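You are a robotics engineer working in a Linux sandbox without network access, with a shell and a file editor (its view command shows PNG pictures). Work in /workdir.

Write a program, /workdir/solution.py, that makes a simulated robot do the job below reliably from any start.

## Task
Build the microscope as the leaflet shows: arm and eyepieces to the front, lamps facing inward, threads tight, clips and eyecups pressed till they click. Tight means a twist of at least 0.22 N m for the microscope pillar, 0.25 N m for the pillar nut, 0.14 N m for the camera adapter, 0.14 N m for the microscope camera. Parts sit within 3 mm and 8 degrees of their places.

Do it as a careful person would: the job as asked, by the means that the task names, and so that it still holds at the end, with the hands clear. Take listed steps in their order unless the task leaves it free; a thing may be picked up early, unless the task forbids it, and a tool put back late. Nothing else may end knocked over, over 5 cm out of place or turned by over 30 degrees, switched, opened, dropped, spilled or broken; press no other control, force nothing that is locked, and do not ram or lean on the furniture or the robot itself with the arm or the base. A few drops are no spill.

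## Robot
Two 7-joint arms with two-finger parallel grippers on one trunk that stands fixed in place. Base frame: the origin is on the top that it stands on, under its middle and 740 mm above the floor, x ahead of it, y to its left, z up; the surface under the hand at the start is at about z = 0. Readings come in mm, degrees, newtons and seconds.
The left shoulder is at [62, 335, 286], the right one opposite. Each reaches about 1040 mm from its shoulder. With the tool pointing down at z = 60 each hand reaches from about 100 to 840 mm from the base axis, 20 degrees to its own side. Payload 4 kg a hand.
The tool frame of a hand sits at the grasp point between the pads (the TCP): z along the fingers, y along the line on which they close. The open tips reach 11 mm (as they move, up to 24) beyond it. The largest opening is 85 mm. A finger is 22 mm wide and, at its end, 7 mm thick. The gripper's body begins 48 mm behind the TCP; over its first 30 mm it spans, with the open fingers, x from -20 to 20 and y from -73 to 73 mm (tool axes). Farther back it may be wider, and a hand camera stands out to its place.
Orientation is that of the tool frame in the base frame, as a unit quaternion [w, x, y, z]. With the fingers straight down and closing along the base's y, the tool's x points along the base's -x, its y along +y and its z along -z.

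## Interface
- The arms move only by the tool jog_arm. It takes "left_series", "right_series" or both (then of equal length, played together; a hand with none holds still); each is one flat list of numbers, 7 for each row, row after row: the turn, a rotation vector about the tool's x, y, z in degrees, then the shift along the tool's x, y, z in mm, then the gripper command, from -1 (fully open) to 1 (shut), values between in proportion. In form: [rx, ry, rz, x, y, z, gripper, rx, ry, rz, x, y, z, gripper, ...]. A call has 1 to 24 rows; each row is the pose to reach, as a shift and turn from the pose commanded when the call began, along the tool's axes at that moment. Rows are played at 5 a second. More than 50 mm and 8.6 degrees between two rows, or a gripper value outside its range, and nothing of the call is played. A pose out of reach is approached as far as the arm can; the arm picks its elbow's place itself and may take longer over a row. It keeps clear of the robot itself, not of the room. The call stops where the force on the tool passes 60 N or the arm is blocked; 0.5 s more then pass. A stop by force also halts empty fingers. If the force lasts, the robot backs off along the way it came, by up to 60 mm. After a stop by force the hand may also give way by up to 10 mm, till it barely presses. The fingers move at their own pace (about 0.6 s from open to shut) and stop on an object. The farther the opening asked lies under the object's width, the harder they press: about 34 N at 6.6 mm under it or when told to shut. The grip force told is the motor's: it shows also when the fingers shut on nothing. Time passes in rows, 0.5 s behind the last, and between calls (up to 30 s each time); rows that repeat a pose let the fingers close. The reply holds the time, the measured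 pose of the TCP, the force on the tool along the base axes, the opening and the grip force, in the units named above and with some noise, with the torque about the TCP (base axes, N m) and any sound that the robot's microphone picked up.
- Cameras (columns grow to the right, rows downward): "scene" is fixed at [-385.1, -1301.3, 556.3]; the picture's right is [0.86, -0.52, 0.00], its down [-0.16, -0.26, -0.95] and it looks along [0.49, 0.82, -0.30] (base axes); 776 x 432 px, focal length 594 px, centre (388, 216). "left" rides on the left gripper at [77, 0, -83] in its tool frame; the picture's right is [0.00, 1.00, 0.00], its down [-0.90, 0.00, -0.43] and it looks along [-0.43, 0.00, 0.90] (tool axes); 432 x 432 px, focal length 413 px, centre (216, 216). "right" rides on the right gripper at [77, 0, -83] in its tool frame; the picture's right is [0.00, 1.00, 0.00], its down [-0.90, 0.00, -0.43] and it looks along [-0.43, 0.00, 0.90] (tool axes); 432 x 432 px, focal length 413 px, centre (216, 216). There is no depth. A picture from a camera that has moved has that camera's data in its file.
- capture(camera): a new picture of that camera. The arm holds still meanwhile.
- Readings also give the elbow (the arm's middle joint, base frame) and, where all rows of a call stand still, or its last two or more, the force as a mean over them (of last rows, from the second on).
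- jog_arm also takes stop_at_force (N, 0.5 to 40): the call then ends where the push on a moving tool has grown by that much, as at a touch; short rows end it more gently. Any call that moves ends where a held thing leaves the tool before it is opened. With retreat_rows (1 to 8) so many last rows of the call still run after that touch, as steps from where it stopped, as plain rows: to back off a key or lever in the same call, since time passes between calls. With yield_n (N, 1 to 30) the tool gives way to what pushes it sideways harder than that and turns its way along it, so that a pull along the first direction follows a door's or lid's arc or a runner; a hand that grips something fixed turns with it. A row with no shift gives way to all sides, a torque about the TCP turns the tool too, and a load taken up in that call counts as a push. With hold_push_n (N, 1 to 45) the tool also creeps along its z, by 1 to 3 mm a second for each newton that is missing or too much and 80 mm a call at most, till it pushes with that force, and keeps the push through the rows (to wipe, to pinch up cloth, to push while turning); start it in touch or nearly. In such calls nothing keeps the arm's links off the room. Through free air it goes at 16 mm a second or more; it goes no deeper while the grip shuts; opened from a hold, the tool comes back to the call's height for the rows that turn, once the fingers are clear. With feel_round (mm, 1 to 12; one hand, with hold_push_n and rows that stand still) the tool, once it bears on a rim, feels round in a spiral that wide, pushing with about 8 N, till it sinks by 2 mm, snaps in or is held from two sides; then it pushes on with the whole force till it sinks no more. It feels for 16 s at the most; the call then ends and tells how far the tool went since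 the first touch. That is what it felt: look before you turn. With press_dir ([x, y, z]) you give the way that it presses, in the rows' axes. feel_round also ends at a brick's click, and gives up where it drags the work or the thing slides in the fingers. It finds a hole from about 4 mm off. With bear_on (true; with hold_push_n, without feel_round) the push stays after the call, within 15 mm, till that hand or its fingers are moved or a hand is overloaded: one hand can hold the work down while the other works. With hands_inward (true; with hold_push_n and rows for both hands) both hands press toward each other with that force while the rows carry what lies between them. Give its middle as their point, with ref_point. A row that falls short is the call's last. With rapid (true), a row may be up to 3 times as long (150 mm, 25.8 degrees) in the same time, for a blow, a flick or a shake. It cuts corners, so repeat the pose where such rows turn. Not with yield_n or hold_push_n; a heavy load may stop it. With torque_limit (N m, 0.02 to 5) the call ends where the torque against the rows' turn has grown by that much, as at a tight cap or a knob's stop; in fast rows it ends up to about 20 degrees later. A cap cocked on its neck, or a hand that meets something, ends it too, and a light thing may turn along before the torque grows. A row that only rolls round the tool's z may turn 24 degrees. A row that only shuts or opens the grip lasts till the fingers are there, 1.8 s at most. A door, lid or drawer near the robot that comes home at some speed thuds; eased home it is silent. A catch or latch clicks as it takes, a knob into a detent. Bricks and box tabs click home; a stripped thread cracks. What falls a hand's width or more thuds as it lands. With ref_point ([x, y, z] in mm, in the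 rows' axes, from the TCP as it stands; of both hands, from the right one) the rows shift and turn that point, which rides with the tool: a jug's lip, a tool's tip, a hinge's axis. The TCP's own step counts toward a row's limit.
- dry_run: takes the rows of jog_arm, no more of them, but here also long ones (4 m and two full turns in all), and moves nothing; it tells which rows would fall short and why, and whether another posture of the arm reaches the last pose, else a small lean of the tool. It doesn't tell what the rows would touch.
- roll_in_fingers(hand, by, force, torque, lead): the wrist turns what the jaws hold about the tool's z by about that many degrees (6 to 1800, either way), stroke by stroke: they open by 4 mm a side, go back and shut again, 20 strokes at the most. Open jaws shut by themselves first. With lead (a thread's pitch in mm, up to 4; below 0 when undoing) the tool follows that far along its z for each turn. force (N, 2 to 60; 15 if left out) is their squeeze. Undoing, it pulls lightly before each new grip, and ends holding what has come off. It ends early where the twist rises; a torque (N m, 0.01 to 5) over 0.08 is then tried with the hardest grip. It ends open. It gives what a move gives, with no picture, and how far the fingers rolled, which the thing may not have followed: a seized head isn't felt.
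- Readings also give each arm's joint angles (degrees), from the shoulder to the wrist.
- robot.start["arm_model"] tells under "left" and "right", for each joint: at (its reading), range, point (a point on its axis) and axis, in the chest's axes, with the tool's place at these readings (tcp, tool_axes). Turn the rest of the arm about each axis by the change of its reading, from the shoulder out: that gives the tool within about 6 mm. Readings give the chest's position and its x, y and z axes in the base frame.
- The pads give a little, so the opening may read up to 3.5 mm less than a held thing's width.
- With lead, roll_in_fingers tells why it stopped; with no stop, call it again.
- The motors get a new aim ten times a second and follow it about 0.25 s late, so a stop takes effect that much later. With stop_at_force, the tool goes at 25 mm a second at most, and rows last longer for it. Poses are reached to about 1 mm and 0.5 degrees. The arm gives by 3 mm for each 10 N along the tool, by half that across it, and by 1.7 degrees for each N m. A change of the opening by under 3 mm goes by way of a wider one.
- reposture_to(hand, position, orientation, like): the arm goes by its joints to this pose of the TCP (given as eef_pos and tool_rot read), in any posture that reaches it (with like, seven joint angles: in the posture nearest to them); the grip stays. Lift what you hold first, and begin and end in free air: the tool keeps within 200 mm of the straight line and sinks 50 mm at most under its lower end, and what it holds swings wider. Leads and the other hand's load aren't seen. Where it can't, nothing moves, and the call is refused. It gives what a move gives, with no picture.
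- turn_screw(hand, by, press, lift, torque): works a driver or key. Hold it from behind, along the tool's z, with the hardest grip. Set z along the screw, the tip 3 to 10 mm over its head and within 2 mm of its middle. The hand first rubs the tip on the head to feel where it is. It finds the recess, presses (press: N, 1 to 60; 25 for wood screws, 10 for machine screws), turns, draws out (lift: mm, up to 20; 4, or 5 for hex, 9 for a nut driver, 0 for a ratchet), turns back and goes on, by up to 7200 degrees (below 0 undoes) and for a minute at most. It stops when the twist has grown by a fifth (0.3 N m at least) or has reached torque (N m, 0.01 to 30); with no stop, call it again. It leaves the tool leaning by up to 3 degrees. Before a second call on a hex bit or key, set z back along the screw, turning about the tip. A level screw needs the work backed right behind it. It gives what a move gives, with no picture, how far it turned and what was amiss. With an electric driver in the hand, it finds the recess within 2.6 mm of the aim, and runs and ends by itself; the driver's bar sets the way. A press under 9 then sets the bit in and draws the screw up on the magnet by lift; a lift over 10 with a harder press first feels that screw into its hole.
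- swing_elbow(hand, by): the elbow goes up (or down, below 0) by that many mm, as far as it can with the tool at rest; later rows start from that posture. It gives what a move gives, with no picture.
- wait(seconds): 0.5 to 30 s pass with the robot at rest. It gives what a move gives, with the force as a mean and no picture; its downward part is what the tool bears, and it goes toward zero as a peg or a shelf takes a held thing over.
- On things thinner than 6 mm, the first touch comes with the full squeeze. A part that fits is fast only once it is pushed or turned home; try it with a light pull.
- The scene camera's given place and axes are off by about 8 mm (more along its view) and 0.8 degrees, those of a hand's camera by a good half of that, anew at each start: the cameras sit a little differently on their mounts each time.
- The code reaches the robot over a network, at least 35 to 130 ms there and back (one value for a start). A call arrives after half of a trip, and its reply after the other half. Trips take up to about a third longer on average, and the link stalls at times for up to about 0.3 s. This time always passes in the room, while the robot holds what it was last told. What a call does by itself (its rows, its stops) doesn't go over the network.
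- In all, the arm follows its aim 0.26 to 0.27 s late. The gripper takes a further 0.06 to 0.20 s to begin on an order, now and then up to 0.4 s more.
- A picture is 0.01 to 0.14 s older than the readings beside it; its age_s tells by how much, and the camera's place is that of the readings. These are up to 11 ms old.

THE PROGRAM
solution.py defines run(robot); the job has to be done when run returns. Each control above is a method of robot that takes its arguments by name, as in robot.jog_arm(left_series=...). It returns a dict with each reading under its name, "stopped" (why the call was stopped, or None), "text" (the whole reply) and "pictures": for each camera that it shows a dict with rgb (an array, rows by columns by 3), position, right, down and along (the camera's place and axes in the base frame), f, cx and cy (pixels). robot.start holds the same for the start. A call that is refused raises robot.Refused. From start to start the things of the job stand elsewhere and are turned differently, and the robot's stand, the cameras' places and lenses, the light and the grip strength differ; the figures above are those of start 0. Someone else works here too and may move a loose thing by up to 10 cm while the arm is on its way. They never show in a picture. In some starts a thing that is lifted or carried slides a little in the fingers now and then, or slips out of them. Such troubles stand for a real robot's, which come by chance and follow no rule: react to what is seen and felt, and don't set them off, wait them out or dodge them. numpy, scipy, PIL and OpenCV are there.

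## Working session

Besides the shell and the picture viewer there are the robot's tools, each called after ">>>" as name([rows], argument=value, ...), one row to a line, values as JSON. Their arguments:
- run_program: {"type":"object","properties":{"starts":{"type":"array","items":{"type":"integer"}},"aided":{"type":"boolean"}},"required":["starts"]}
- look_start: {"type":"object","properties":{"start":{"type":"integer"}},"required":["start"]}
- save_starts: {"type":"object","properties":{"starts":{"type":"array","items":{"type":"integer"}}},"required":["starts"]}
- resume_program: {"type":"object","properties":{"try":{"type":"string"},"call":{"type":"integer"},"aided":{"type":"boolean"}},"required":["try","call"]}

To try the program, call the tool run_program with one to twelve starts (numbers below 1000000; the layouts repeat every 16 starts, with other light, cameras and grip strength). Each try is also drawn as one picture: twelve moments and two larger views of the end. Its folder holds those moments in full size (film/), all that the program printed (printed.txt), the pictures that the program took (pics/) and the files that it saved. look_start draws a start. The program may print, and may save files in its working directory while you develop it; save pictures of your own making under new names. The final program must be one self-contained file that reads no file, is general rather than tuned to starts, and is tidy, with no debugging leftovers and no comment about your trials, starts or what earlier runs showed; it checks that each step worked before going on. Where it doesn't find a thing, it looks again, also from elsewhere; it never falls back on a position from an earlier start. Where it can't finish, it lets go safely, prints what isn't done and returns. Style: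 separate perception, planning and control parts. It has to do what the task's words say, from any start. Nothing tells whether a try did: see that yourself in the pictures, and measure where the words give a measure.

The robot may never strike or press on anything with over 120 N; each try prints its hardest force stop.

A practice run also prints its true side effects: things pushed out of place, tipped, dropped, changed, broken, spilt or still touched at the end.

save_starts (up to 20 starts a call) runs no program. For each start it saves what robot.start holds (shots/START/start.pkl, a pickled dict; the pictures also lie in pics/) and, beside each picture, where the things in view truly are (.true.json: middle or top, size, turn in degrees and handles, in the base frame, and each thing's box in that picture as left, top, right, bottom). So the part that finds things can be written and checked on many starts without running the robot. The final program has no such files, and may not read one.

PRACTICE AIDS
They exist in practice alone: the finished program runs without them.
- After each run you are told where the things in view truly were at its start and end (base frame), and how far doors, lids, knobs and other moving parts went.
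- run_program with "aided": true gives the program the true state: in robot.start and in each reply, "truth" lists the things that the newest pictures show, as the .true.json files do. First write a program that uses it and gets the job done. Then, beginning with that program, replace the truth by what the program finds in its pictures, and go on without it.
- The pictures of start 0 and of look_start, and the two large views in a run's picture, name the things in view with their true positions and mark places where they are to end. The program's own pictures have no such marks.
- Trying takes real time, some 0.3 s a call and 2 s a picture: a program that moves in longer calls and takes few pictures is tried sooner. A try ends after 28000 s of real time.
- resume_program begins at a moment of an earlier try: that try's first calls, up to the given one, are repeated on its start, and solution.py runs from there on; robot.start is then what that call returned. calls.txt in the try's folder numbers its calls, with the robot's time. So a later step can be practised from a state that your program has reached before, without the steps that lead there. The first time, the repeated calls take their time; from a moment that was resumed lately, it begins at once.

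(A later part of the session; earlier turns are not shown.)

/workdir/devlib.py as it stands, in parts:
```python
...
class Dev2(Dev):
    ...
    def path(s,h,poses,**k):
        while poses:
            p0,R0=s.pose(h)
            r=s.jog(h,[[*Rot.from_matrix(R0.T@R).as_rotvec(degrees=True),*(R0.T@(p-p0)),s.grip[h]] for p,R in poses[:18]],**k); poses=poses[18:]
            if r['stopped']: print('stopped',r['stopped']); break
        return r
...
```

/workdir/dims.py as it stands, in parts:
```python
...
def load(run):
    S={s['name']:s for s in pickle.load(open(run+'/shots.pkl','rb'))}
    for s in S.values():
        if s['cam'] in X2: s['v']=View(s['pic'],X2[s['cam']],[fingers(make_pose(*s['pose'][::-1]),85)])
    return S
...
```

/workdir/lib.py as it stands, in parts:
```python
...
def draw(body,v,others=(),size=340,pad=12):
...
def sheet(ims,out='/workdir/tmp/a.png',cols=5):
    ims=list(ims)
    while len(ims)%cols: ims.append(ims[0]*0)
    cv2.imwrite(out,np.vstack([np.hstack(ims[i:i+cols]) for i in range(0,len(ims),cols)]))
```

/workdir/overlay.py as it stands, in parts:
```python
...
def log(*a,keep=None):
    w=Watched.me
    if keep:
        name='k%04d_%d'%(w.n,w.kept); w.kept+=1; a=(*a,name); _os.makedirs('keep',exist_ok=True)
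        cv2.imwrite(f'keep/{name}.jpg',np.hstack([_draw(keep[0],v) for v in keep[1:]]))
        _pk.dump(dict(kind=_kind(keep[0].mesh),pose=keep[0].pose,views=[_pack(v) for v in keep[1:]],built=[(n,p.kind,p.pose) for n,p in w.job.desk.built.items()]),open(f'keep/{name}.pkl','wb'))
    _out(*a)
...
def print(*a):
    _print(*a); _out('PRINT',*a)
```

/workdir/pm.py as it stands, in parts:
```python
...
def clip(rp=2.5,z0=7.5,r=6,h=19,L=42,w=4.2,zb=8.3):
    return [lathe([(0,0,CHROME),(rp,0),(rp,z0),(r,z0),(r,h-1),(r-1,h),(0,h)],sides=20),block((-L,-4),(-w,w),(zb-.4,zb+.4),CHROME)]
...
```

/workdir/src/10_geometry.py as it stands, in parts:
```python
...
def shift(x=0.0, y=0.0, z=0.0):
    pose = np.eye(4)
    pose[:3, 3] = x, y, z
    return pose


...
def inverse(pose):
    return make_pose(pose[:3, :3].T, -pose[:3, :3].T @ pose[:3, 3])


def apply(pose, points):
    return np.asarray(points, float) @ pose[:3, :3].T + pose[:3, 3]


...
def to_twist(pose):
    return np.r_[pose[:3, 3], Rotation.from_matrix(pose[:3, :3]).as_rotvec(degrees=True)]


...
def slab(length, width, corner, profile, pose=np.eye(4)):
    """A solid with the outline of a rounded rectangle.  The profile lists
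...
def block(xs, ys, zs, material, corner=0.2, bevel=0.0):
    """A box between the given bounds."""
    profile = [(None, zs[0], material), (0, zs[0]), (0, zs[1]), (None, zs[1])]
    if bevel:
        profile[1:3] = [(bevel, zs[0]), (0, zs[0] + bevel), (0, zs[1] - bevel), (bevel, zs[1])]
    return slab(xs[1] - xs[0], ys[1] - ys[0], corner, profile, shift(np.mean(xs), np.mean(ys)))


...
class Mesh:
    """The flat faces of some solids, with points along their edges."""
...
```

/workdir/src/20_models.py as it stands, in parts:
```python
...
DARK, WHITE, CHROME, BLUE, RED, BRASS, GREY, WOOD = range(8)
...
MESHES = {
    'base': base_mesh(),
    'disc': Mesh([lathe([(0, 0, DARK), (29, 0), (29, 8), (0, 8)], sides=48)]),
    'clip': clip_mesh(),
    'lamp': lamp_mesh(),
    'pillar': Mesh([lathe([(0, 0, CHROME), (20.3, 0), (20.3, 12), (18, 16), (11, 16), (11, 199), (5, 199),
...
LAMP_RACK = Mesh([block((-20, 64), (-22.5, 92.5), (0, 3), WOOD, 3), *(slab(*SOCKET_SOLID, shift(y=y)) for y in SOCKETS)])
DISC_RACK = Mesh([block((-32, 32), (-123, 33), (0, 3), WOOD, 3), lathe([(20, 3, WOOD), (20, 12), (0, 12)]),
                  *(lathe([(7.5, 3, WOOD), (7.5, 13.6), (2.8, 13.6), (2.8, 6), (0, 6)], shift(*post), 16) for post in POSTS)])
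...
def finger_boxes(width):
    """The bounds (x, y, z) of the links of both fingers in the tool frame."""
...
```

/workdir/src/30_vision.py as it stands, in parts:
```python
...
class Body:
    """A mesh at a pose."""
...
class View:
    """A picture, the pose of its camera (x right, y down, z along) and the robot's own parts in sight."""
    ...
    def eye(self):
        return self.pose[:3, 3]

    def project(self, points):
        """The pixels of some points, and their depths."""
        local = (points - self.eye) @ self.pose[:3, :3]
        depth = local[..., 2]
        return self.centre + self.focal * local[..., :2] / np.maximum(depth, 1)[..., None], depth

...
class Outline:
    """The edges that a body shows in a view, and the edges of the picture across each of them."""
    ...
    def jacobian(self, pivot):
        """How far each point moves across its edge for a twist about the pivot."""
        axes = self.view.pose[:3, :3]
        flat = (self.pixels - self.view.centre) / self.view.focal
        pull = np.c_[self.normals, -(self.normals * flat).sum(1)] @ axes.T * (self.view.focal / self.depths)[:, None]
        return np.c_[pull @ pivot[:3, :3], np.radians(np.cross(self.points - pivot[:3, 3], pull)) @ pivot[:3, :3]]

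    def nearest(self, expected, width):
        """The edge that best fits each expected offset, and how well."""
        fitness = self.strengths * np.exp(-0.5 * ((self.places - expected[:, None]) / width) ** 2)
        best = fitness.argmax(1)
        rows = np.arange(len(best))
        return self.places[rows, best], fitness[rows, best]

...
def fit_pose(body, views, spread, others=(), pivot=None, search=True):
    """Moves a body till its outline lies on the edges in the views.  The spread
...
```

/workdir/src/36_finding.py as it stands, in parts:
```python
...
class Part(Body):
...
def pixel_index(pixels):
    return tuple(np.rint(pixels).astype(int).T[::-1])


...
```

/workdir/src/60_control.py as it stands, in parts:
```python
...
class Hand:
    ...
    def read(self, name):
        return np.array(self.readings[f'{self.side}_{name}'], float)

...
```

```bash
cd /workdir; cat >> dev.py <<'E'
def unpack(q):
    T=q['told']; v=View(dict(rgb=cv2.imdecode(q['jpg'],1),position=T[:3,3],right=T[:3,0],down=T[:3,1],along=T[:3,2],f=q['f'],cx=216,cy=216),q['side']); v.pose=q['pose']
    v.own_parts=[Body(MESHES[k] if k else Mesh([block(*b,DARK) for b in finger_boxes(w)]),p) for k,p,w in q['own']]
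    return v
def kept(run,name):
    d=pickle.load(open(glob.glob(f'/workdir/runs/{run}/keep/{name}*.pkl')[0],'rb'))
    return Body(MESHES[d['kind']],d['pose']),[unpack(q) for q in d['views']],{n:Part(MESHES[k],p,k) for n,k,p in d['built']}
E
cat > tmp/q1.py <<'E'
exec(open('/workdir/dev.py').read())
ims=[]
for r,n in (('029_start19','k0425_34'),('029_start31','k0311_22')):
    b,V,built=kept(r,n)
    for v in V: ims.append(draw(b,v,[p for k,p in built.items() if k!='base'],size=860))
sheet(ims,cols=2)
E
OMP_NUM_THREADS=1 python3 tmp/q1.py
```

```text
(no output)
```

View /workdir/tmp/a.png

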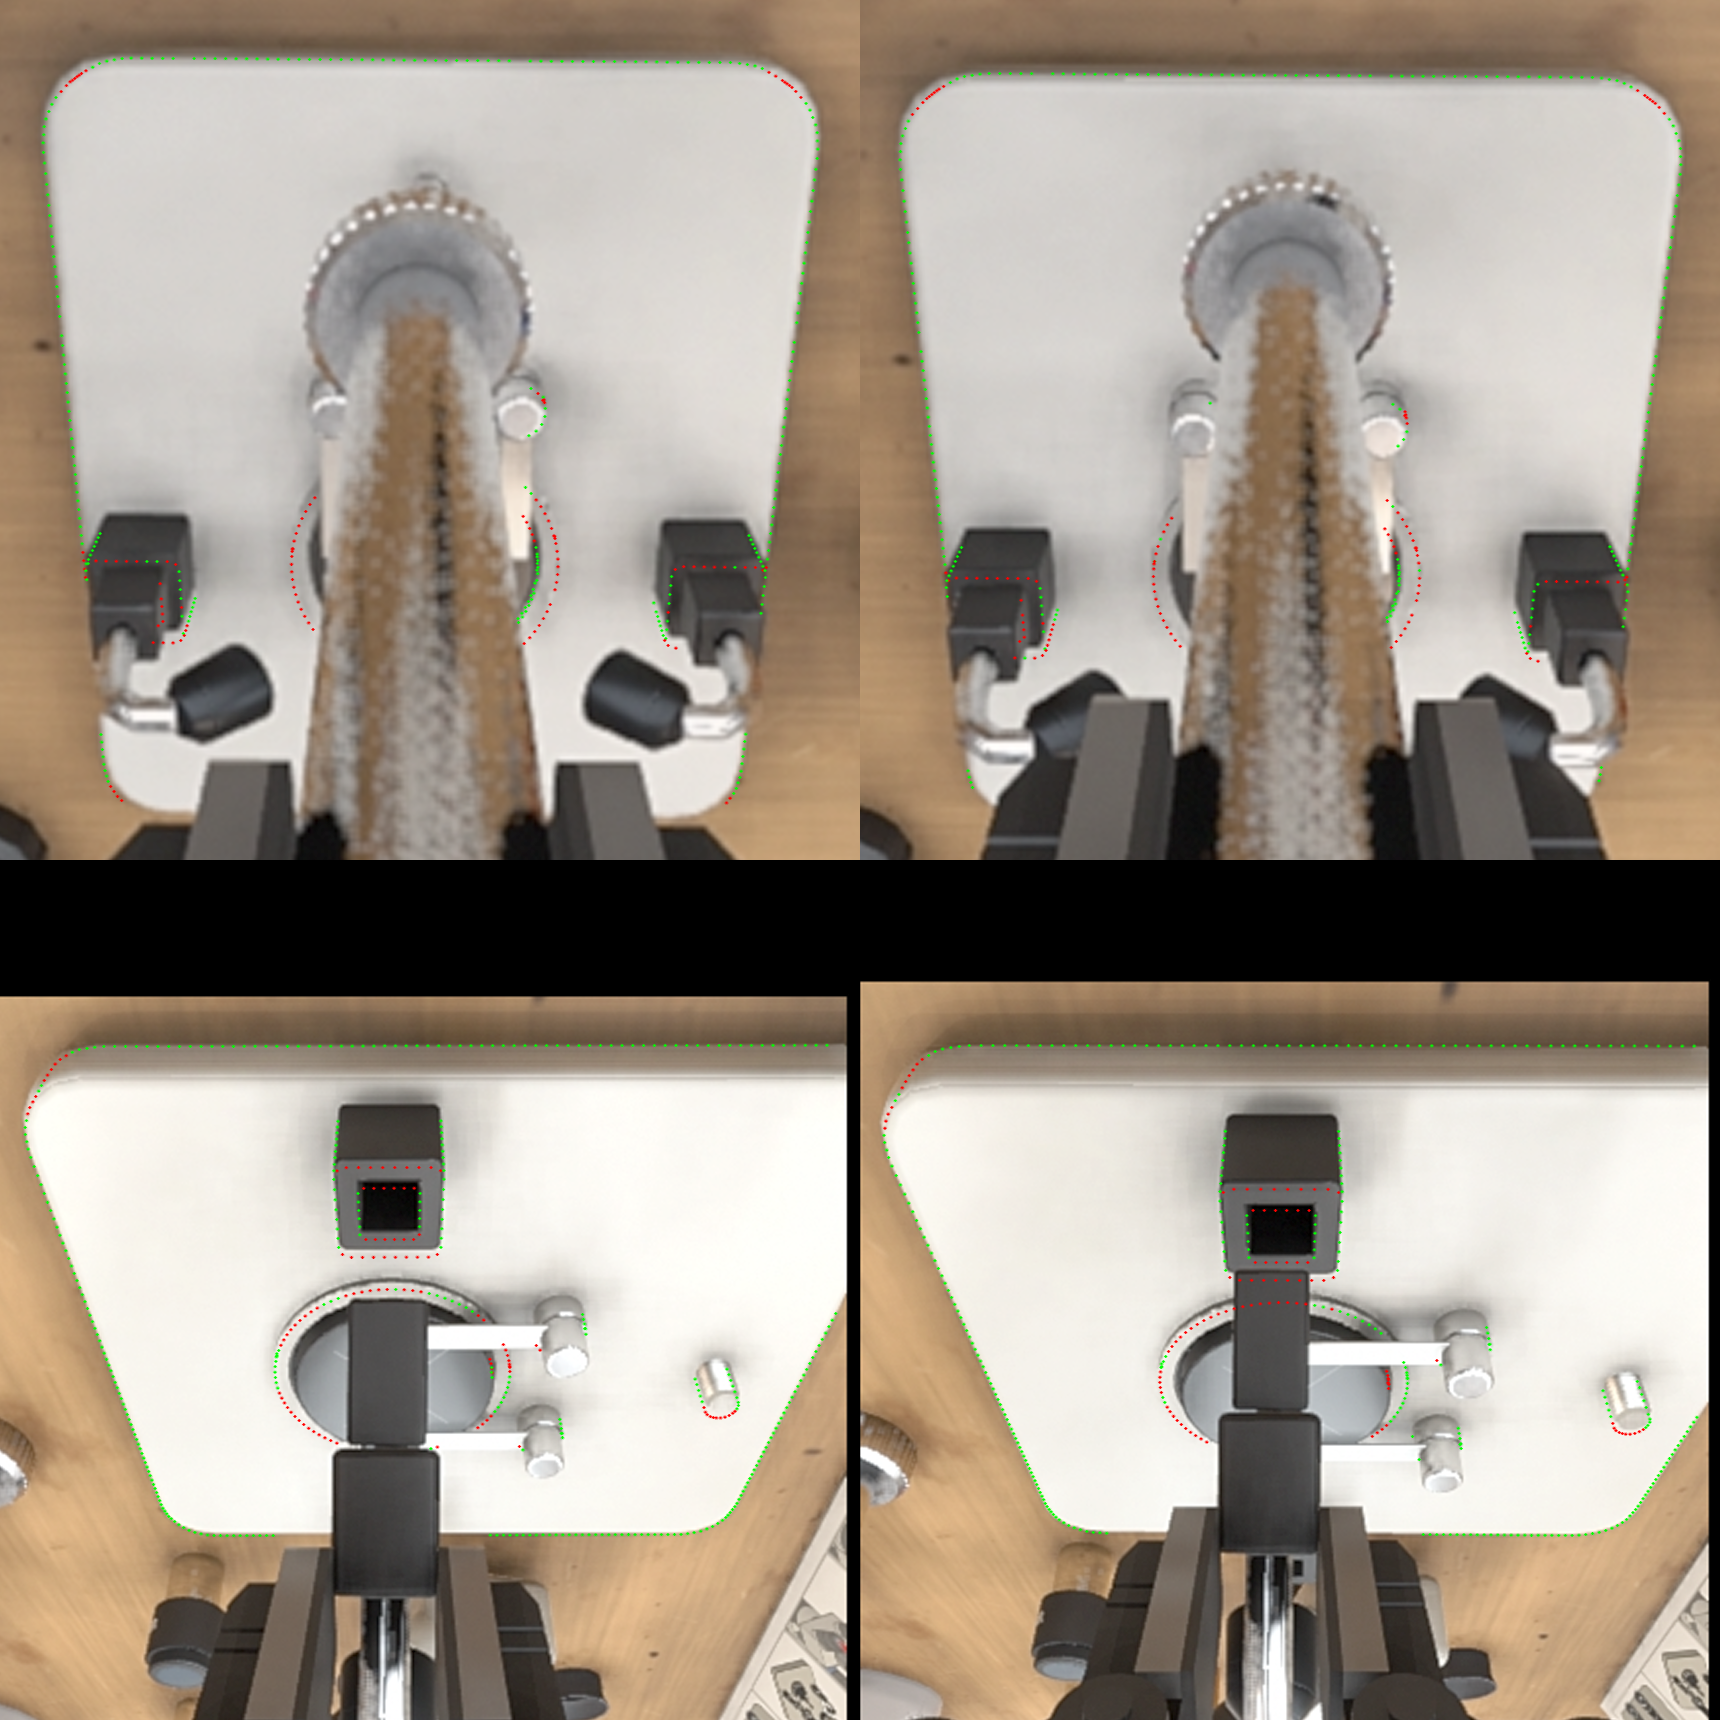

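```bash
cd /workdir; python3 - <<'E'
import json,glob
seen={}
for n in range(16):
  for f in glob.glob(f'shots/{n}/pics/*.true.json'):
    T=json.load(open(f)); T=T['things'] if isinstance(T,dict) else T
    for t in T:
        if t['name'] not in seen: seen[t['name']]=t
for k,t in seen.items(): print(json.dumps({a:b for a,b in t.items() if a!='box'})[:230])
E
cat > tmp/q1.py <<'E'
exec(open('/workdir/dev.py').read())
b,V,built=kept('029_start31','k0311_22')
ims=[cv2.resize(V[0].rgb[y:y+80,x:x+80,::-1],(560,560),interpolation=cv2.INTER_CUBIC) for x,y in((25,10),(75,205),(330,205))]
b,V,built=kept('029_start19','k0628_36')
ims.append(cv2.resize(V[0].rgb[...,::-1],(560,560)))
for r in ('029_start22','029_start31'):
    f=sorted(glob.glob(f'/workdir/runs/{r}/keep/k0[34]*_2[23].pkl'))[-1]
    b,V,built=kept(r,os.path.basename(f)[:-4]); ims.append(cv2.resize(V[0].rgb[...,::-1],(560,560)))
sheet(ims,cols=3)
E
OMP_NUM_THREADS=1 python3 tmp/q1.py
```

```text
{"name": "microscope base", "centre": [381.0, -108.0, 21.0], "size": [180.0, 210.0, 42.0], "yaw": -87.0, "tilt": 0, "foot_top_z": [0.0, 42.0]}
{"name": "stage disc", "centre": [217.0, 220.0, 16.0], "size": [58.0, 58.0, 8.0], "yaw": -123.0, "tilt": 0, "foot_top_z": [12.0, 20.0]}
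{"name": "side lamp", "centre": [425.0, 214.0, 13.0], "size": [45.0, 19.0, 84.0], "yaw": 79.0, "tilt": 90, "foot_top_z": [3.0, 23.0]}
{"name": "riser sleeve", "centre": [636.0, 32.0, 52.0], "size": [34.0, 34.0, 104.0], "yaw": 0.0, "tilt": 0, "foot_top_z": [0.0, 104.0]}
{"name": "focus arm", "centre": [397.0, 51.0, 30.0], "size": [94.0, 158.0, 60.0], "yaw": -90.0, "tilt": 0, "foot_top_z": [0.0, 60.0]}
{"name": "zoom body", "centre": [63.0, -160.0, 50.0], "size": [59.0, 59.0, 100.0], "yaw": 108.0, "tilt": 0, "foot_top_z": [0.0, 100.0]}
{"name": "viewing head", "centre": [382.0, -269.0, 40.0], "size": [94.0, 88.0, 81.0], "yaw": -90.0, "tilt": 0, "foot_top_z": [0.0, 81.0]}
{"name": "relay lens", "centre": [169.0, -416.0, 13.0], "size": [20.0, 20.0, 26.0], "yaw": 135.0, "tilt": 0, "foot_top_z": [0.0, 26.0]}
{"name": "eyepiece", "centre": [275.0, -283.0, 26.0], "size": [30.0, 30.0, 52.0], "yaw": -118.0, "tilt": 0, "foot_top_z": [0.0, 52.0]}
{"name": "stage clip", "centre": [182.0, 162.0, 17.0], "size": [12.0, 48.0, 19.0], "yaw": -123.0, "tilt": 0, "foot_top_z": [7.0, 26.0]}
{"name": "microscope pillar", "centre": [471.0, -252.0, 106.0], "size": [41.0, 41.0, 211.0], "yaw": -134.0, "tilt": 0, "foot_top_z": [0.0, 211.0]}
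{"name": "pillar nut", "centre": [658.0, 114.0, 10.0], "size": [40.0, 40.0, 20.0], "yaw": 150.0, "tilt": 0, "foot_top_z": [0.0, 20.0]}
{"name": "camera adapter", "centre": [495.0, -368.0, 22.0], "size": [40.0, 40.0, 44.0], "yaw": 89.0, "tilt": 0, "foot_top_z": [0.0, 44.0]}
{"name": "microscope camera", "centre": [175.0, -348.0, 23.0], "size": [48.0, 48.0, 45.0], "yaw": 168.0, "tilt": 0, "foot_top_z": [0.0, 45.0]}
{"name": "eyecup", "centre": [298.0, -361.0, 9.0], "size": [36.0, 36.0, 17.0], "yaw": -116.0, "tilt": 0, "foot_top_z": [0.0, 17.0]}
{"name": "pillar collar", "centre": [340.0, 253.0, 10.0], "size": [38.0, 38.0, 20.0], "yaw": -94.0, "tilt": 0, "foot_top_z": [0.0, 20.0]}
```

View /workdir/tmp/a.png

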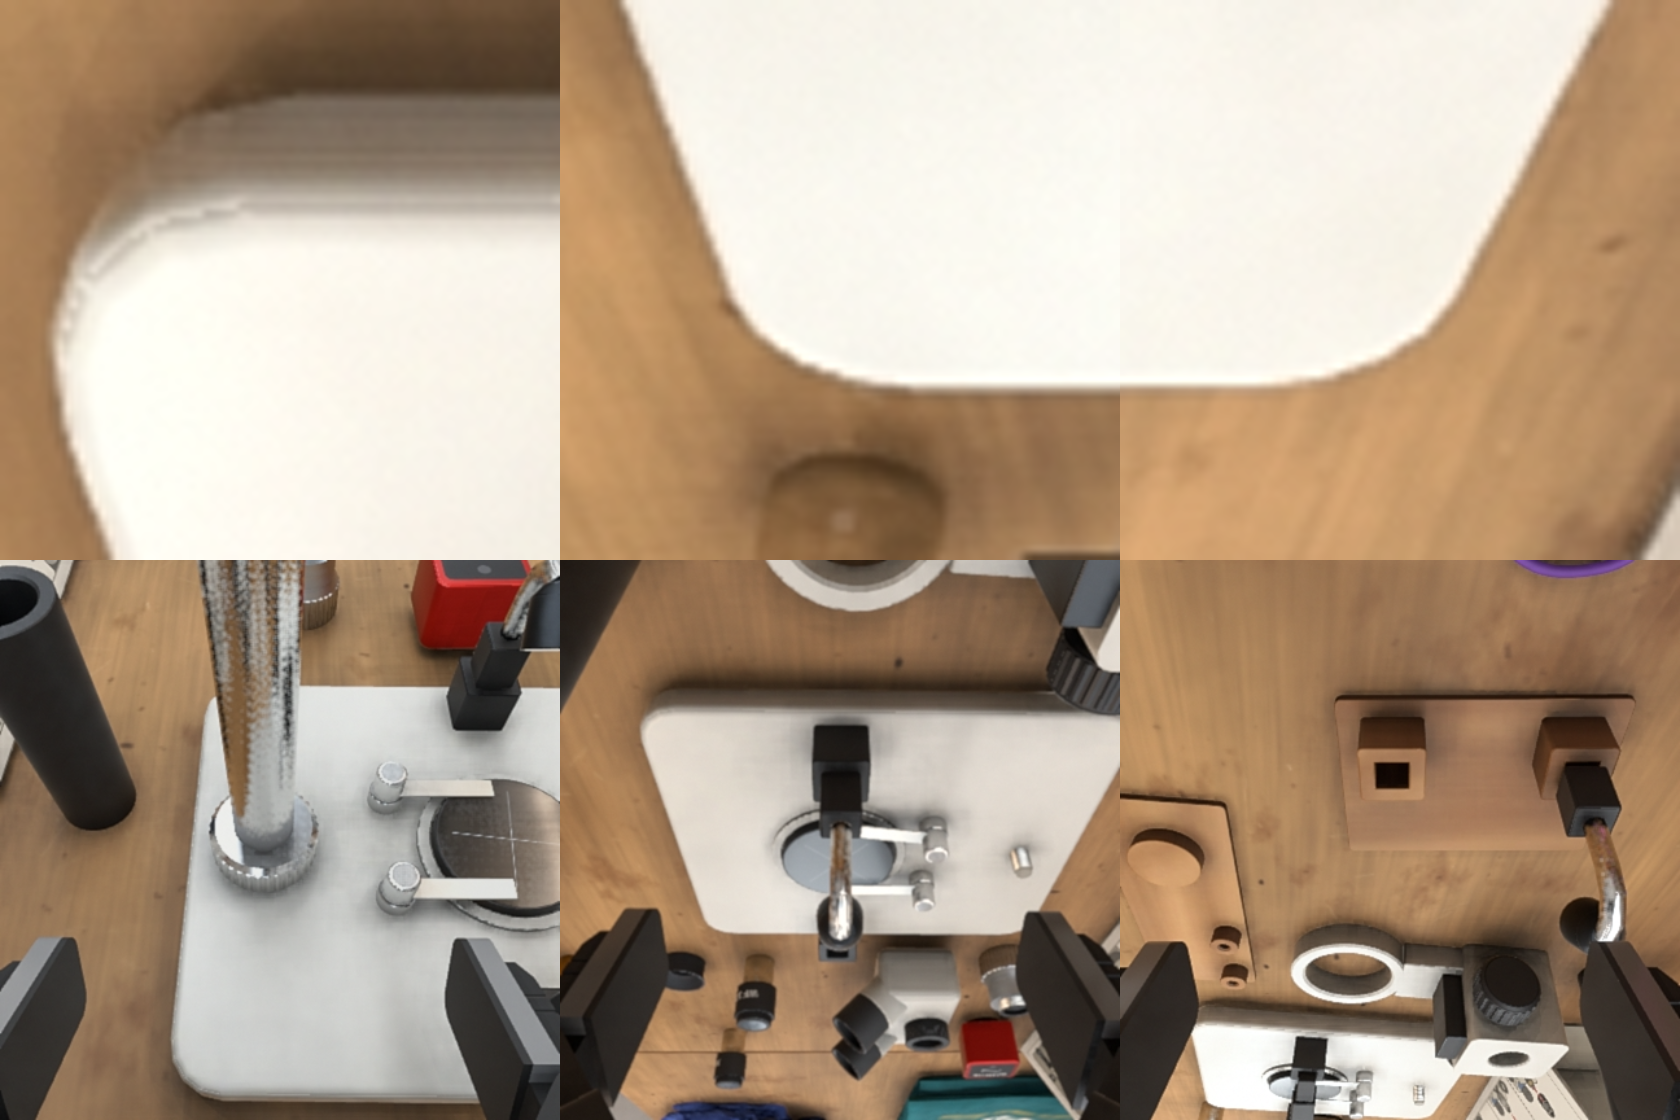

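```bash
cd /workdir; cat > tmp/q2.py <<'E'
exec(open('/workdir/dev.py').read())
import re
def feats():
    s=[]
    for side in (-1,1):
        s+=[slab(23,23,1.5,[(None,20,DARK),(0,20),(0,42),(4.9,42),(4.9,22),(None,22)],shift(-20,72*side))]
    return s
F=Mesh(feats())
S=Mesh([slab(210,180,18,[(None,0,WHITE),(0,0),(0,20),(None,20)])])
rows=[]
for r in ('029_start19','029_start22','029_start31'):
    first=None
    for l in open(f'/workdir/runs/{r}/log.txt'):
        if 'locate base' in l:
            n=l.split()[-1]; b,V,built=kept(r,n)
            if first is None: first=built['base'].pose
            oth=[p for k,p in built.items() if k!='base']
            f=fit_pose(Body(F,first),V,[1.5,1.5,0,0,0,.3],oth,first)
            print(r,n,V[0].camera,'whole',to_twist(inverse(first)@b.pose)[[0,1,5]],'sockets',to_twist(inverse(first)@f.pose)[[0,1,5]],'%.2f %d'%(f.support,f.length))
            if f.length<200: continue
            for v in V:
                o=Outline(Body(S,f.pose),v,oth+[Body(F,f.pose)],10)
                pl,fit=o.nearest(np.zeros(len(o.index)),6)
                loc=apply(inverse(f.pose),o.points); eye=apply(inverse(f.pose),v.eye)
                for ax,lim,other in((0,105,70),(1,90,85)):
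                  for sg in(-1,1):
                    for z in (0,20):
                        m=(np.abs(loc[:,ax]*sg-lim)<.1)&(np.abs(loc[:,1-ax])<other)&(np.abs(loc[:,2]-z)<.1)&o.rim
                        if m.sum()>15:
                            a=np.degrees(np.arctan2(abs(eye[ax]*sg-lim),eye[2]-z))
                            rows.append((z,a,np.median(pl[m]*o.depths[m]/v.focal),np.median(o.depths[m]),v.rgb[pixel_index(o.pixels[m]-6*o.normals[m])].mean()))
for x in sorted(rows): print(np.round(x,1))
E
OMP_NUM_THREADS=1 python3 tmp/q2.py > tmp/o.txt; head -n 22 tmp/o.txt; tail -n +23 tmp/o.txt | paste - - - | cut -c1-150
```

```text
029_start19 k0151_4 right whole [ 0.23  0.28 -0.18] sockets [-0.21  0.05 -0.08] 0.68 933
029_start19 k0201_10 right whole [-0.19  0.25  0.06] sockets [-0.4  -0.01  0.01] 0.72 738
029_start19 k0253_16 right whole [ 0.19  0.46 -0.1 ] sockets [-0.3  -0.03 -0.02] 0.76 374
029_start19 k0312_22 left whole [-0.31 -0.55 -0.05] sockets [-0.42 -0.43  0.  ] 0.82 295
029_start19 k0371_28 right whole [-0.04  1.84 -0.04] sockets [-0.13  0.16 -0.08] 0.79 631
029_start19 k0425_34 right whole [-2.83  0.02  0.02] sockets [-0.3   0.08 -0.01] 0.79 461
029_start19 k0628_36 left whole [-0.68 -1.01 -0.18] sockets [-0.78 -1.11 -0.05] 0.70 192
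029_start19 k0683_42 right whole [-0.68 -1.01 -0.18] sockets [0. 0. 0.] 0.00 0
029_start19 k0756_49 right whole [ 0.09 -0.13 -0.13] sockets [-0.23 -0.14 -0.02] 0.85 244
029_start19 k0832_56 right whole [-2.45  0.04 -0.12] sockets [ 0.32  0.19 -0.01] 0.83 75
029_start19 k0935_66 right whole [-2.35  0.02 -0.2 ] sockets [-0.04  0.25 -0.04] 0.71 151
029_start19 k1113_69 right whole [ 0.19 -0.42 -0.16] sockets [-0.02 -0.17 -0.05] 0.69 301
029_start22 k0155_4 right whole [-0.17  0.38  0.03] sockets [-0.3   0.39  0.03] 0.72 915
029_start22 k0210_10 right whole [-0.12  0.27 -0.03] sockets [0.13 0.32 0.02] 0.80 602
029_start22 k0298_16 right whole [0.18 0.71 0.23] sockets [-0.14  0.42 -0.02] 0.78 818
029_start22 k0362_22 left whole [ 0.55 -0.47  0.12] sockets [ 0.28 -0.61  0.02] 0.79 601
029_start31 k0142_4 right whole [ 0.    0.23 -0.01] sockets [-0.14  0.24  0.02] 0.74 1011
029_start31 k0197_10 right whole [-0.16  0.19 -0.04] sockets [-0.12  0.22 -0.03] 0.79 588
029_start31 k0252_16 right whole [-0.    0.62  0.09] sockets [-0.01  0.36 -0.04] 0.73 868
029_start31 k0311_22 left whole [ 0.34 -2.91  0.1 ] sockets [ 0.19 -1.15  0.02] 0.82 635
029_start31 k0528_28 left whole [ 0.19 -2.25  0.07] sockets [-0.07 -0.73 -0.05] 0.69 633
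[  0.    7.7  -3.  349.1 186.5]
[  0.    8.7  -3.3 321.5 156.6]	[  0.   19.5  -2.4 214.9  77.8]	[  0.   21.1  -2.7 213.4 107.1]
[  0.   24.2  -2.7 191.6  69. ]	[  0.   24.6  -2.8 209.6  52.5]	[  0.   24.7  -3.  196.5  70.6]
[  0.   24.8  -2.8 188.6  78.9]	[  0.   27.4  -3.3 170.   52. ]	[  0.   30.1  -3.3 191.3  39.8]
[ 20.    0.3  -0.  134.2 193.4]	[ 20.    1.2   0.1 335.2 201.9]	[ 20.    1.4  -0.3 363.5 213.8]
[ 20.    1.5  -0.4 455.6 191.3]	[ 20.    1.9  -0.1 455.4 196.5]	[ 20.    4.3  -0.6 399.9 184. ]
[ 20.    4.8  -0.4 369.1 163.9]	[ 20.    5.1  -0.5 182.4 191.9]	[ 20.    5.2  -0.3 181.1 173.7]
[ 20.    5.3  -0.3 147.9 161.5]	[ 20.    6.5  -0.4 153.6 172.5]	[ 20.    7.2  -0.5 178.9 186. ]
[ 20.    7.8  -0.6 145.3 162. ]	[ 20.    8.7  -1.1 473.5 169.2]	[ 20.    8.7  -0.9 178.2 198.9]
[ 20.    9.1  -0.8 158.3 176.6]	[ 20.   10.7  -0.9 250.1 186.8]	[ 20.   11.2  -0.6 224.  174.5]
[ 20.   11.5  -0.8 150.6 182.3]	[ 20.   13.   -0.6 481.5 145.6]	[ 20.   14.3  -1.2 366.9 169.5]
[ 20.   15.1  -1.  367.8 174.3]	[ 20.   15.6  -1.1 336.6 167.4]	[ 20.   16.6  -1.2 335.7 192.6]
[ 20.   16.8  -1.3 475.7 222.7]	[ 20.   18.6  -1.4 250.5 191.9]	[ 20.   19.1  -1.1 199.8 187.6]
[ 20.   19.4  -1.7 490.9 202.4]	[ 20.   20.   -1.3 226.2 182.6]	[ 20.   20.1  -1.2 201.  176.3]
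[ 20.   21.5  -1.6 171.8 176.7]	[ 20.   22.9  -1.7 497.4 216.3]	[ 20.   23.3  -1.5 265.3 188. ]
[ 20.   23.4  -1.9 166.7 195.1]	[ 20.   23.4  -1.9 160.6 172.4]	[ 20.   23.9  -1.8 404.2 228.9]
[ 20.   23.9  -1.4 255.8 198.6]	[ 20.   24.1  -1.7 257.8 208.7]	[ 20.   24.5  -1.8 162.4 182.8]
[ 20.   25.6  -1.9 377.2 215.9]	[ 20.   26.1  -1.5 252.8 243.8]	[ 20.   26.7  -1.8 250.5 188.9]
[ 20.   28.2  -1.6 247.1 201.5]	[ 20.   28.2  -1.6 235.9 236.7]	[ 20.   28.7  -1.8 231.8 211.5]
[ 20.   30.6  -1.4 229.4 236.5]	[ 20.   31.7  -1.3 270.5 210.6]	[ 20.   33.3  -1.8 271.8 194.5]
[ 20.   33.8  -1.6 283.7 177.8]	[ 20.   34.6  -1.4 272.4 243.7]	[ 20.   37.1  -1.6 261.  238.9]
[ 20.   38.   -1.8 259.1 209.8]	[ 20.   38.9  -1.5 272.5 192.6]	[ 20.   40.1  -1.3 263.5 237.6]
[ 20.   41.5  -1.7 231.7 214.2]	[ 20.   41.7  -1.7 231.1 187.3]	[ 20.   44.5  -1.8 233.6 253.9]
[ 20.   45.5  -1.8 238.  207.1]	[ 20.   48.4  -1.7 224.2 219.1]	[ 20.   49.4  -1.8 190.6 226.3]
[ 20.   49.9  -1.8 192.2 216.7]	[ 20.   51.9  -1.9 241.4 224.7]	[ 20.   52.1  -1.6 257.4 229.1]
[ 20.   52.5  -1.2 316.6 210.9]	[ 20.   53.3  -1.7 224.8 196.3]	[ 20.   53.9  -1.5 315.5 206.1]
[ 20.   54.7  -1.4 247.4 223.5]	[ 20.   55.4  -1.4 335.3 179.7]	[ 20.   55.8  -1.8 191.6 223.8]
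[ 20.   56.7  -1.4 322.5 246.5]	[ 20.   58.9  -1.5 290.9 225.7]	[ 20.   58.9  -1.9 239.3 237. ]
[ 20.   59.2  -1.6 217.  205.8]	[ 20.   61.   -1.3 317.6 193.9]	[ 20.   61.2  -0.9 299.5 242. ]
[ 20.   61.7  -1.7 222.  234.7]	[ 20.   67.9  -1.7 184.5 230.1]	
```

```bash
cd /workdir; cat >> dev.py <<'E'
def scene(run,name):
    d=pickle.load(open(f'/workdir/runs/{run}/keep/{name}.pkl','rb'))
    return [unpack(q) for q in d['views']],[Part(MESHES[k],p,k,q) for k,p,q in d['parts']],[Body(LAMP_RACK if a else DISC_RACK,p) for a,p in d['racks']]
E
ls runs/029_start18/keep runs/029_start19/keep | grep "^s"; cat > tmp/q1.py <<'E'
exec(open('/workdir/dev.py').read())
V,P,R=scene('029_start18','s0151')
ims=[v.rgb[...,::-1].copy() for v in V]
for v in V:
    u,w=v.project(np.array([303,124,13.]))[0].astype(int); u=np.clip(u,60,372); w=np.clip(w,60,372)
    ims.append(cv2.resize(v.rgb[w-60:w+60,u-60:u+60,::-1],(432,432),interpolation=cv2.INTER_CUBIC))
ims+= [cv2.resize(cv2.imread(f'/workdir/tmp/leaf{i}.png'),(432,432)) for i in range(3)]
sheet(ims,cols=3)
E
OMP_NUM_THREADS=1 python3 tmp/q1.py; ls runs/009_start2 runs/009_start2/pics | head -20
```

```text
s0094.pkl
s0151.pkl
s0162.pkl
s0172.pkl
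s0094.pkl
s1884.pkl
s1890.pkl
runs/009_start2:
adapter_0.png
adapter_held.png
adapter_u.png
arm_0.png
arm_1.png
arm_held.png
arm_u.png
calls.txt
camera_0.png
camera_held.png
camera_u.png
clip_0.png
clip_1.png
clip_held.png
clip_u.png
collar_0.png
collar_held.png
collar_u.png
cup_0.png
```

View /workdir/tmp/a.png

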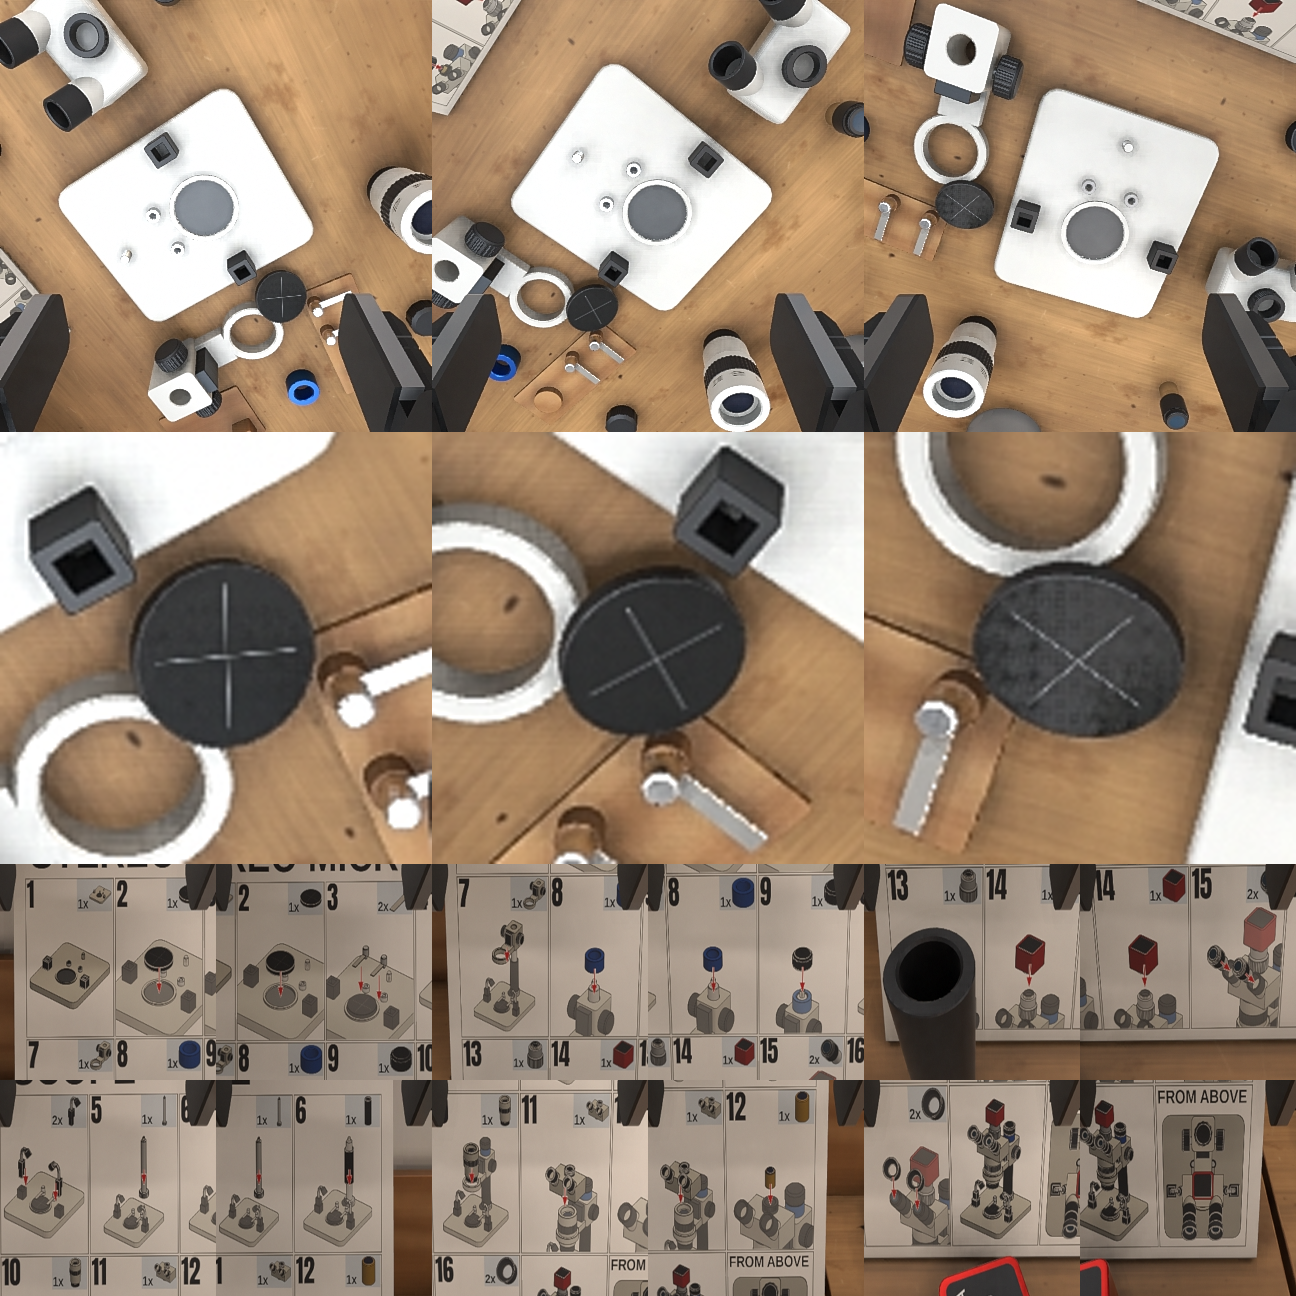

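```bash
cd /workdir; ls runs/009_start2/*_u.png; python3 - <<'E'
import cv2,glob,numpy as np
F=sorted(glob.glob('/workdir/runs/009_start2/*_u.png'))
ims=[cv2.resize(cv2.imread(f)[66:366,66:366],(330,330)) for f in F]
while len(ims)%5: ims.append(ims[0]*0)
cv2.imwrite('/workdir/tmp/a.png',np.vstack([np.hstack(ims[i:i+5]) for i in range(0,len(ims),5)]))
E
```

```text
runs/009_start2/adapter_u.png
runs/009_start2/arm_u.png
runs/009_start2/camera_u.png
runs/009_start2/clip_u.png
runs/009_start2/collar_u.png
runs/009_start2/cup_u.png
runs/009_start2/disc_u.png
runs/009_start2/eyep_u.png
runs/009_start2/head_u.png
runs/009_start2/lamp_u.png
runs/009_start2/nut_u.png
runs/009_start2/pillar_u.png
runs/009_start2/sleeve_u.png
runs/009_start2/zoom_u.png
```

View /workdir/tmp/a.png

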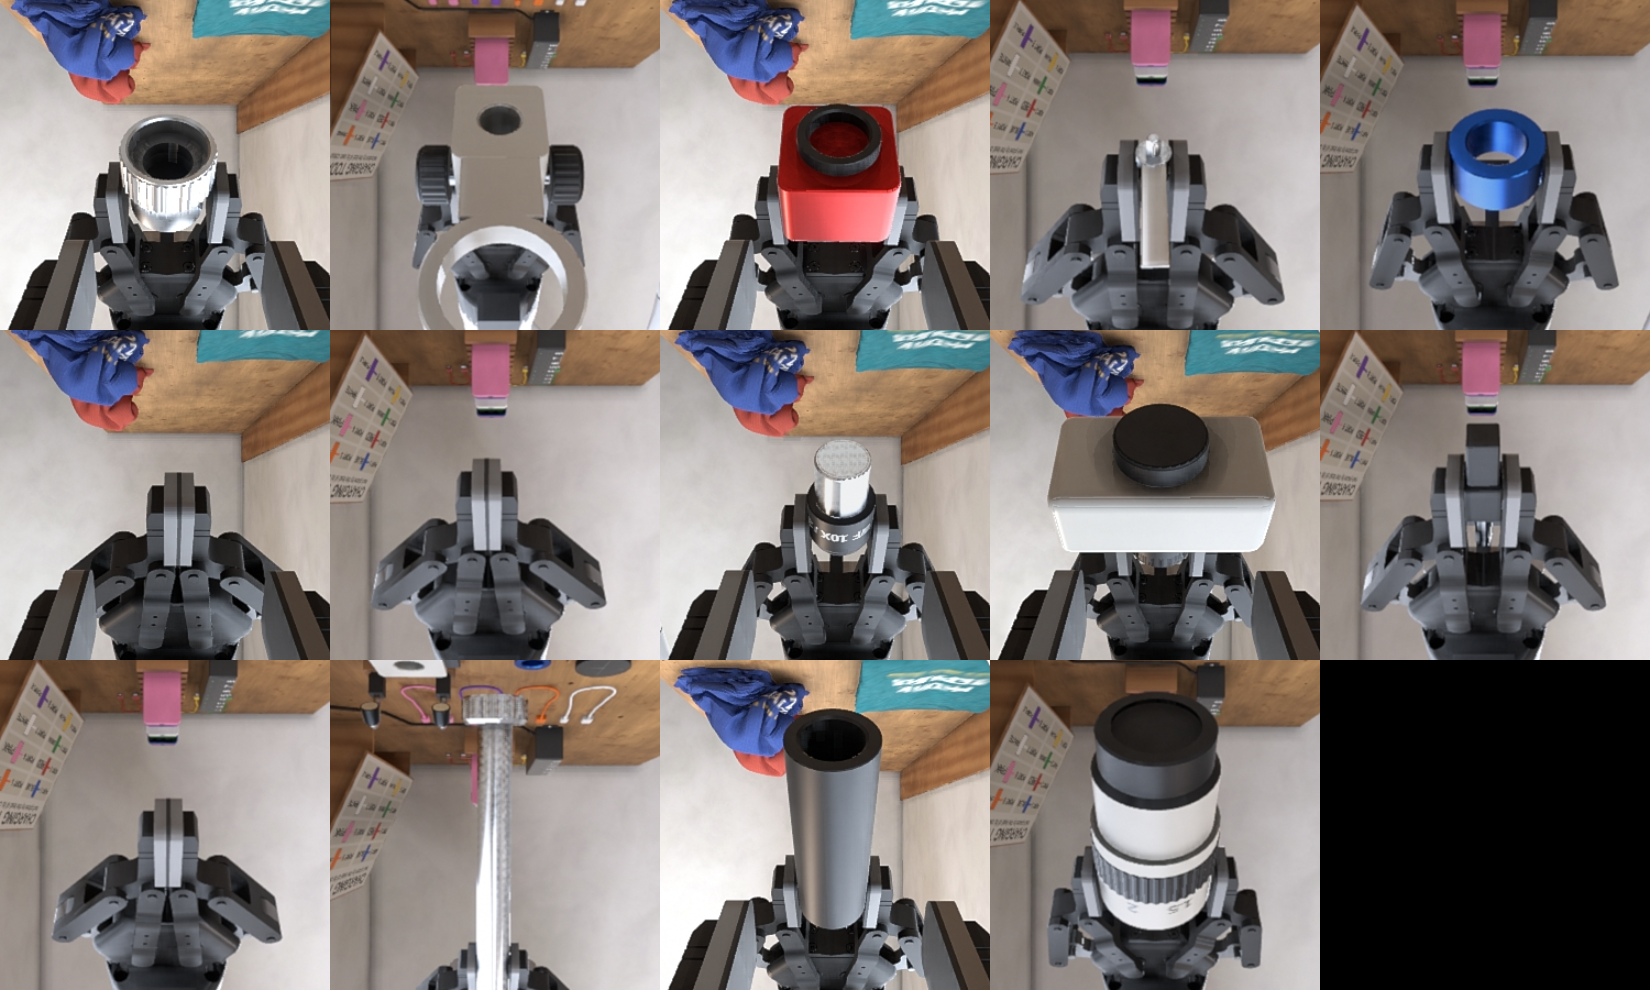

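```bash
cd /workdir; cat > tmp/q3.py <<'E'
exec(open('/workdir/dev.py').read())
import copy
for r in sorted(glob.glob('/workdir/runs/029_start*')):
    r=os.path.basename(r); ref=None
    for l in open(f'/workdir/runs/{r}/log.txt'):
        if ' grip ' in l: ref=None
        if 'in hand' not in l: continue
        b,V,built=kept(r,l.split()[-1]); v=V[0]; v.own_parts=v.own_parts[:1]
        if ref is None:
            ref=(b,v); o=Outline(b,v,reach=3); p0,f0=o.nearest(np.zeros(len(o.index)),1.5)
            J=o.jacobian(v.own_parts[0].pose); w=o.weights*np.hypot(J[:,0],J[:,2])*f0
            print(); print(r[-2:],'%-8s'%[k for k,m in MESHES.items() if m is b.mesh][0],'%4.0f'%w.sum(),end=' ')
            continue
        v2=copy.copy(ref[1]); v2.__dict__.pop('smooth',None); v2.rgb=v.rgb
        o2=Outline(ref[0],v2,reach=5); f1=o2.nearest(p0,0.8)[1]
        print('| %.2f %.2f %s'%((w*f1).sum()/(w*f0).sum(),(w*np.minimum(f1/np.maximum(f0,.01),1)).sum()/w.sum(),' '.join(l.split()[-3:-1])),end=' ')
E
OMP_NUM_THREADS=1 python3 tmp/q3.py
```

```text
18 disc      990 
19 disc      657 | 0.76 0.68 0.61 0.64 | 0.65 0.58 0.64 0.65 
19 clip      276 | 0.91 0.85 0.68 0.70 | 1.03 0.89 0.74 0.77 
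19 clip      249 | 1.02 0.87 0.69 0.69 | 0.99 0.83 0.72 0.71 
19 lamp      453 | 0.16 0.17 0.22 0.47 | 0.15 0.16 0.47 0.51 
19 lamp      156 | 0.68 0.50 0.57 0.61 | 0.61 0.46 0.59 0.60 
19 pillar    186 | 0.79 0.72 0.63 0.70 | 0.85 0.77 0.70 0.70 
19 sleeve    905 | 0.76 0.76 0.66 0.67 | 0.80 0.79 0.72 0.71 
19 arm      1913 | 1.09 0.95 0.57 0.57 | 1.03 0.90 0.54 0.54 
19 collar   1092 | 1.09 0.96 0.75 0.75 | 1.05 0.93 0.76 0.76 
19 nut       837 | 0.88 0.76 0.35 0.39 
19 nut       610 | 1.01 0.80 0.32 0.33 | 1.12 0.84 0.35 0.37 
19 zoom     3613 | 1.02 0.92 0.63 0.63 | 1.02 0.93 0.62 0.63 
19 head     2267 | 0.89 0.83 0.61 0.61 | 0.92 0.85 0.61 0.61 
19 relay     473 | 0.11 0.12 0.33 0.64 | 0.07 0.08 0.69 0.69 
19 adapter  1060 | 0.85 0.79 0.58 0.58 | 0.82 0.76 0.58 0.57 
19 camera    768 | 1.19 0.96 0.71 0.72 | 1.22 0.98 0.71 0.71 
19 eyepiece 1150 | 0.81 0.75 0.50 0.52 | 0.75 0.70 0.49 0.50 
19 eyepiece 1044 | 0.12 0.14 0.19 0.53 | 0.11 0.12 0.53 0.52 
22 disc      857 | 1.13 0.95 0.77 0.77 | 0.91 0.81 0.60 0.59 
22 clip      136 | 0.63 0.59 0.47 0.64 | 0.58 0.55 0.69 0.70 
22 clip      191 | 0.85 0.82 0.73 0.76 | 0.90 0.85 0.77 0.78 
22 lamp      153 | 0.58 0.45 0.34 0.51 | 0.51 0.41 0.50 0.52 
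31 disc      934 | 1.13 0.97 0.80 0.80 | 0.88 0.78 0.64 0.64 
31 clip      151 | 0.70 0.64 0.57 0.57 | 0.72 0.67 0.51 0.53 
31 clip      173 | 0.78 0.73 0.73 0.73 | 0.90 0.83 0.73 0.75 
31 lamp      220 | 0.20 0.19 0.21 0.34 | 0.21 0.19 0.37 0.42 
31 lamp      214 | 0.61 0.53 0.46 0.60 | 0.59 0.51 0.57 0.58 
```

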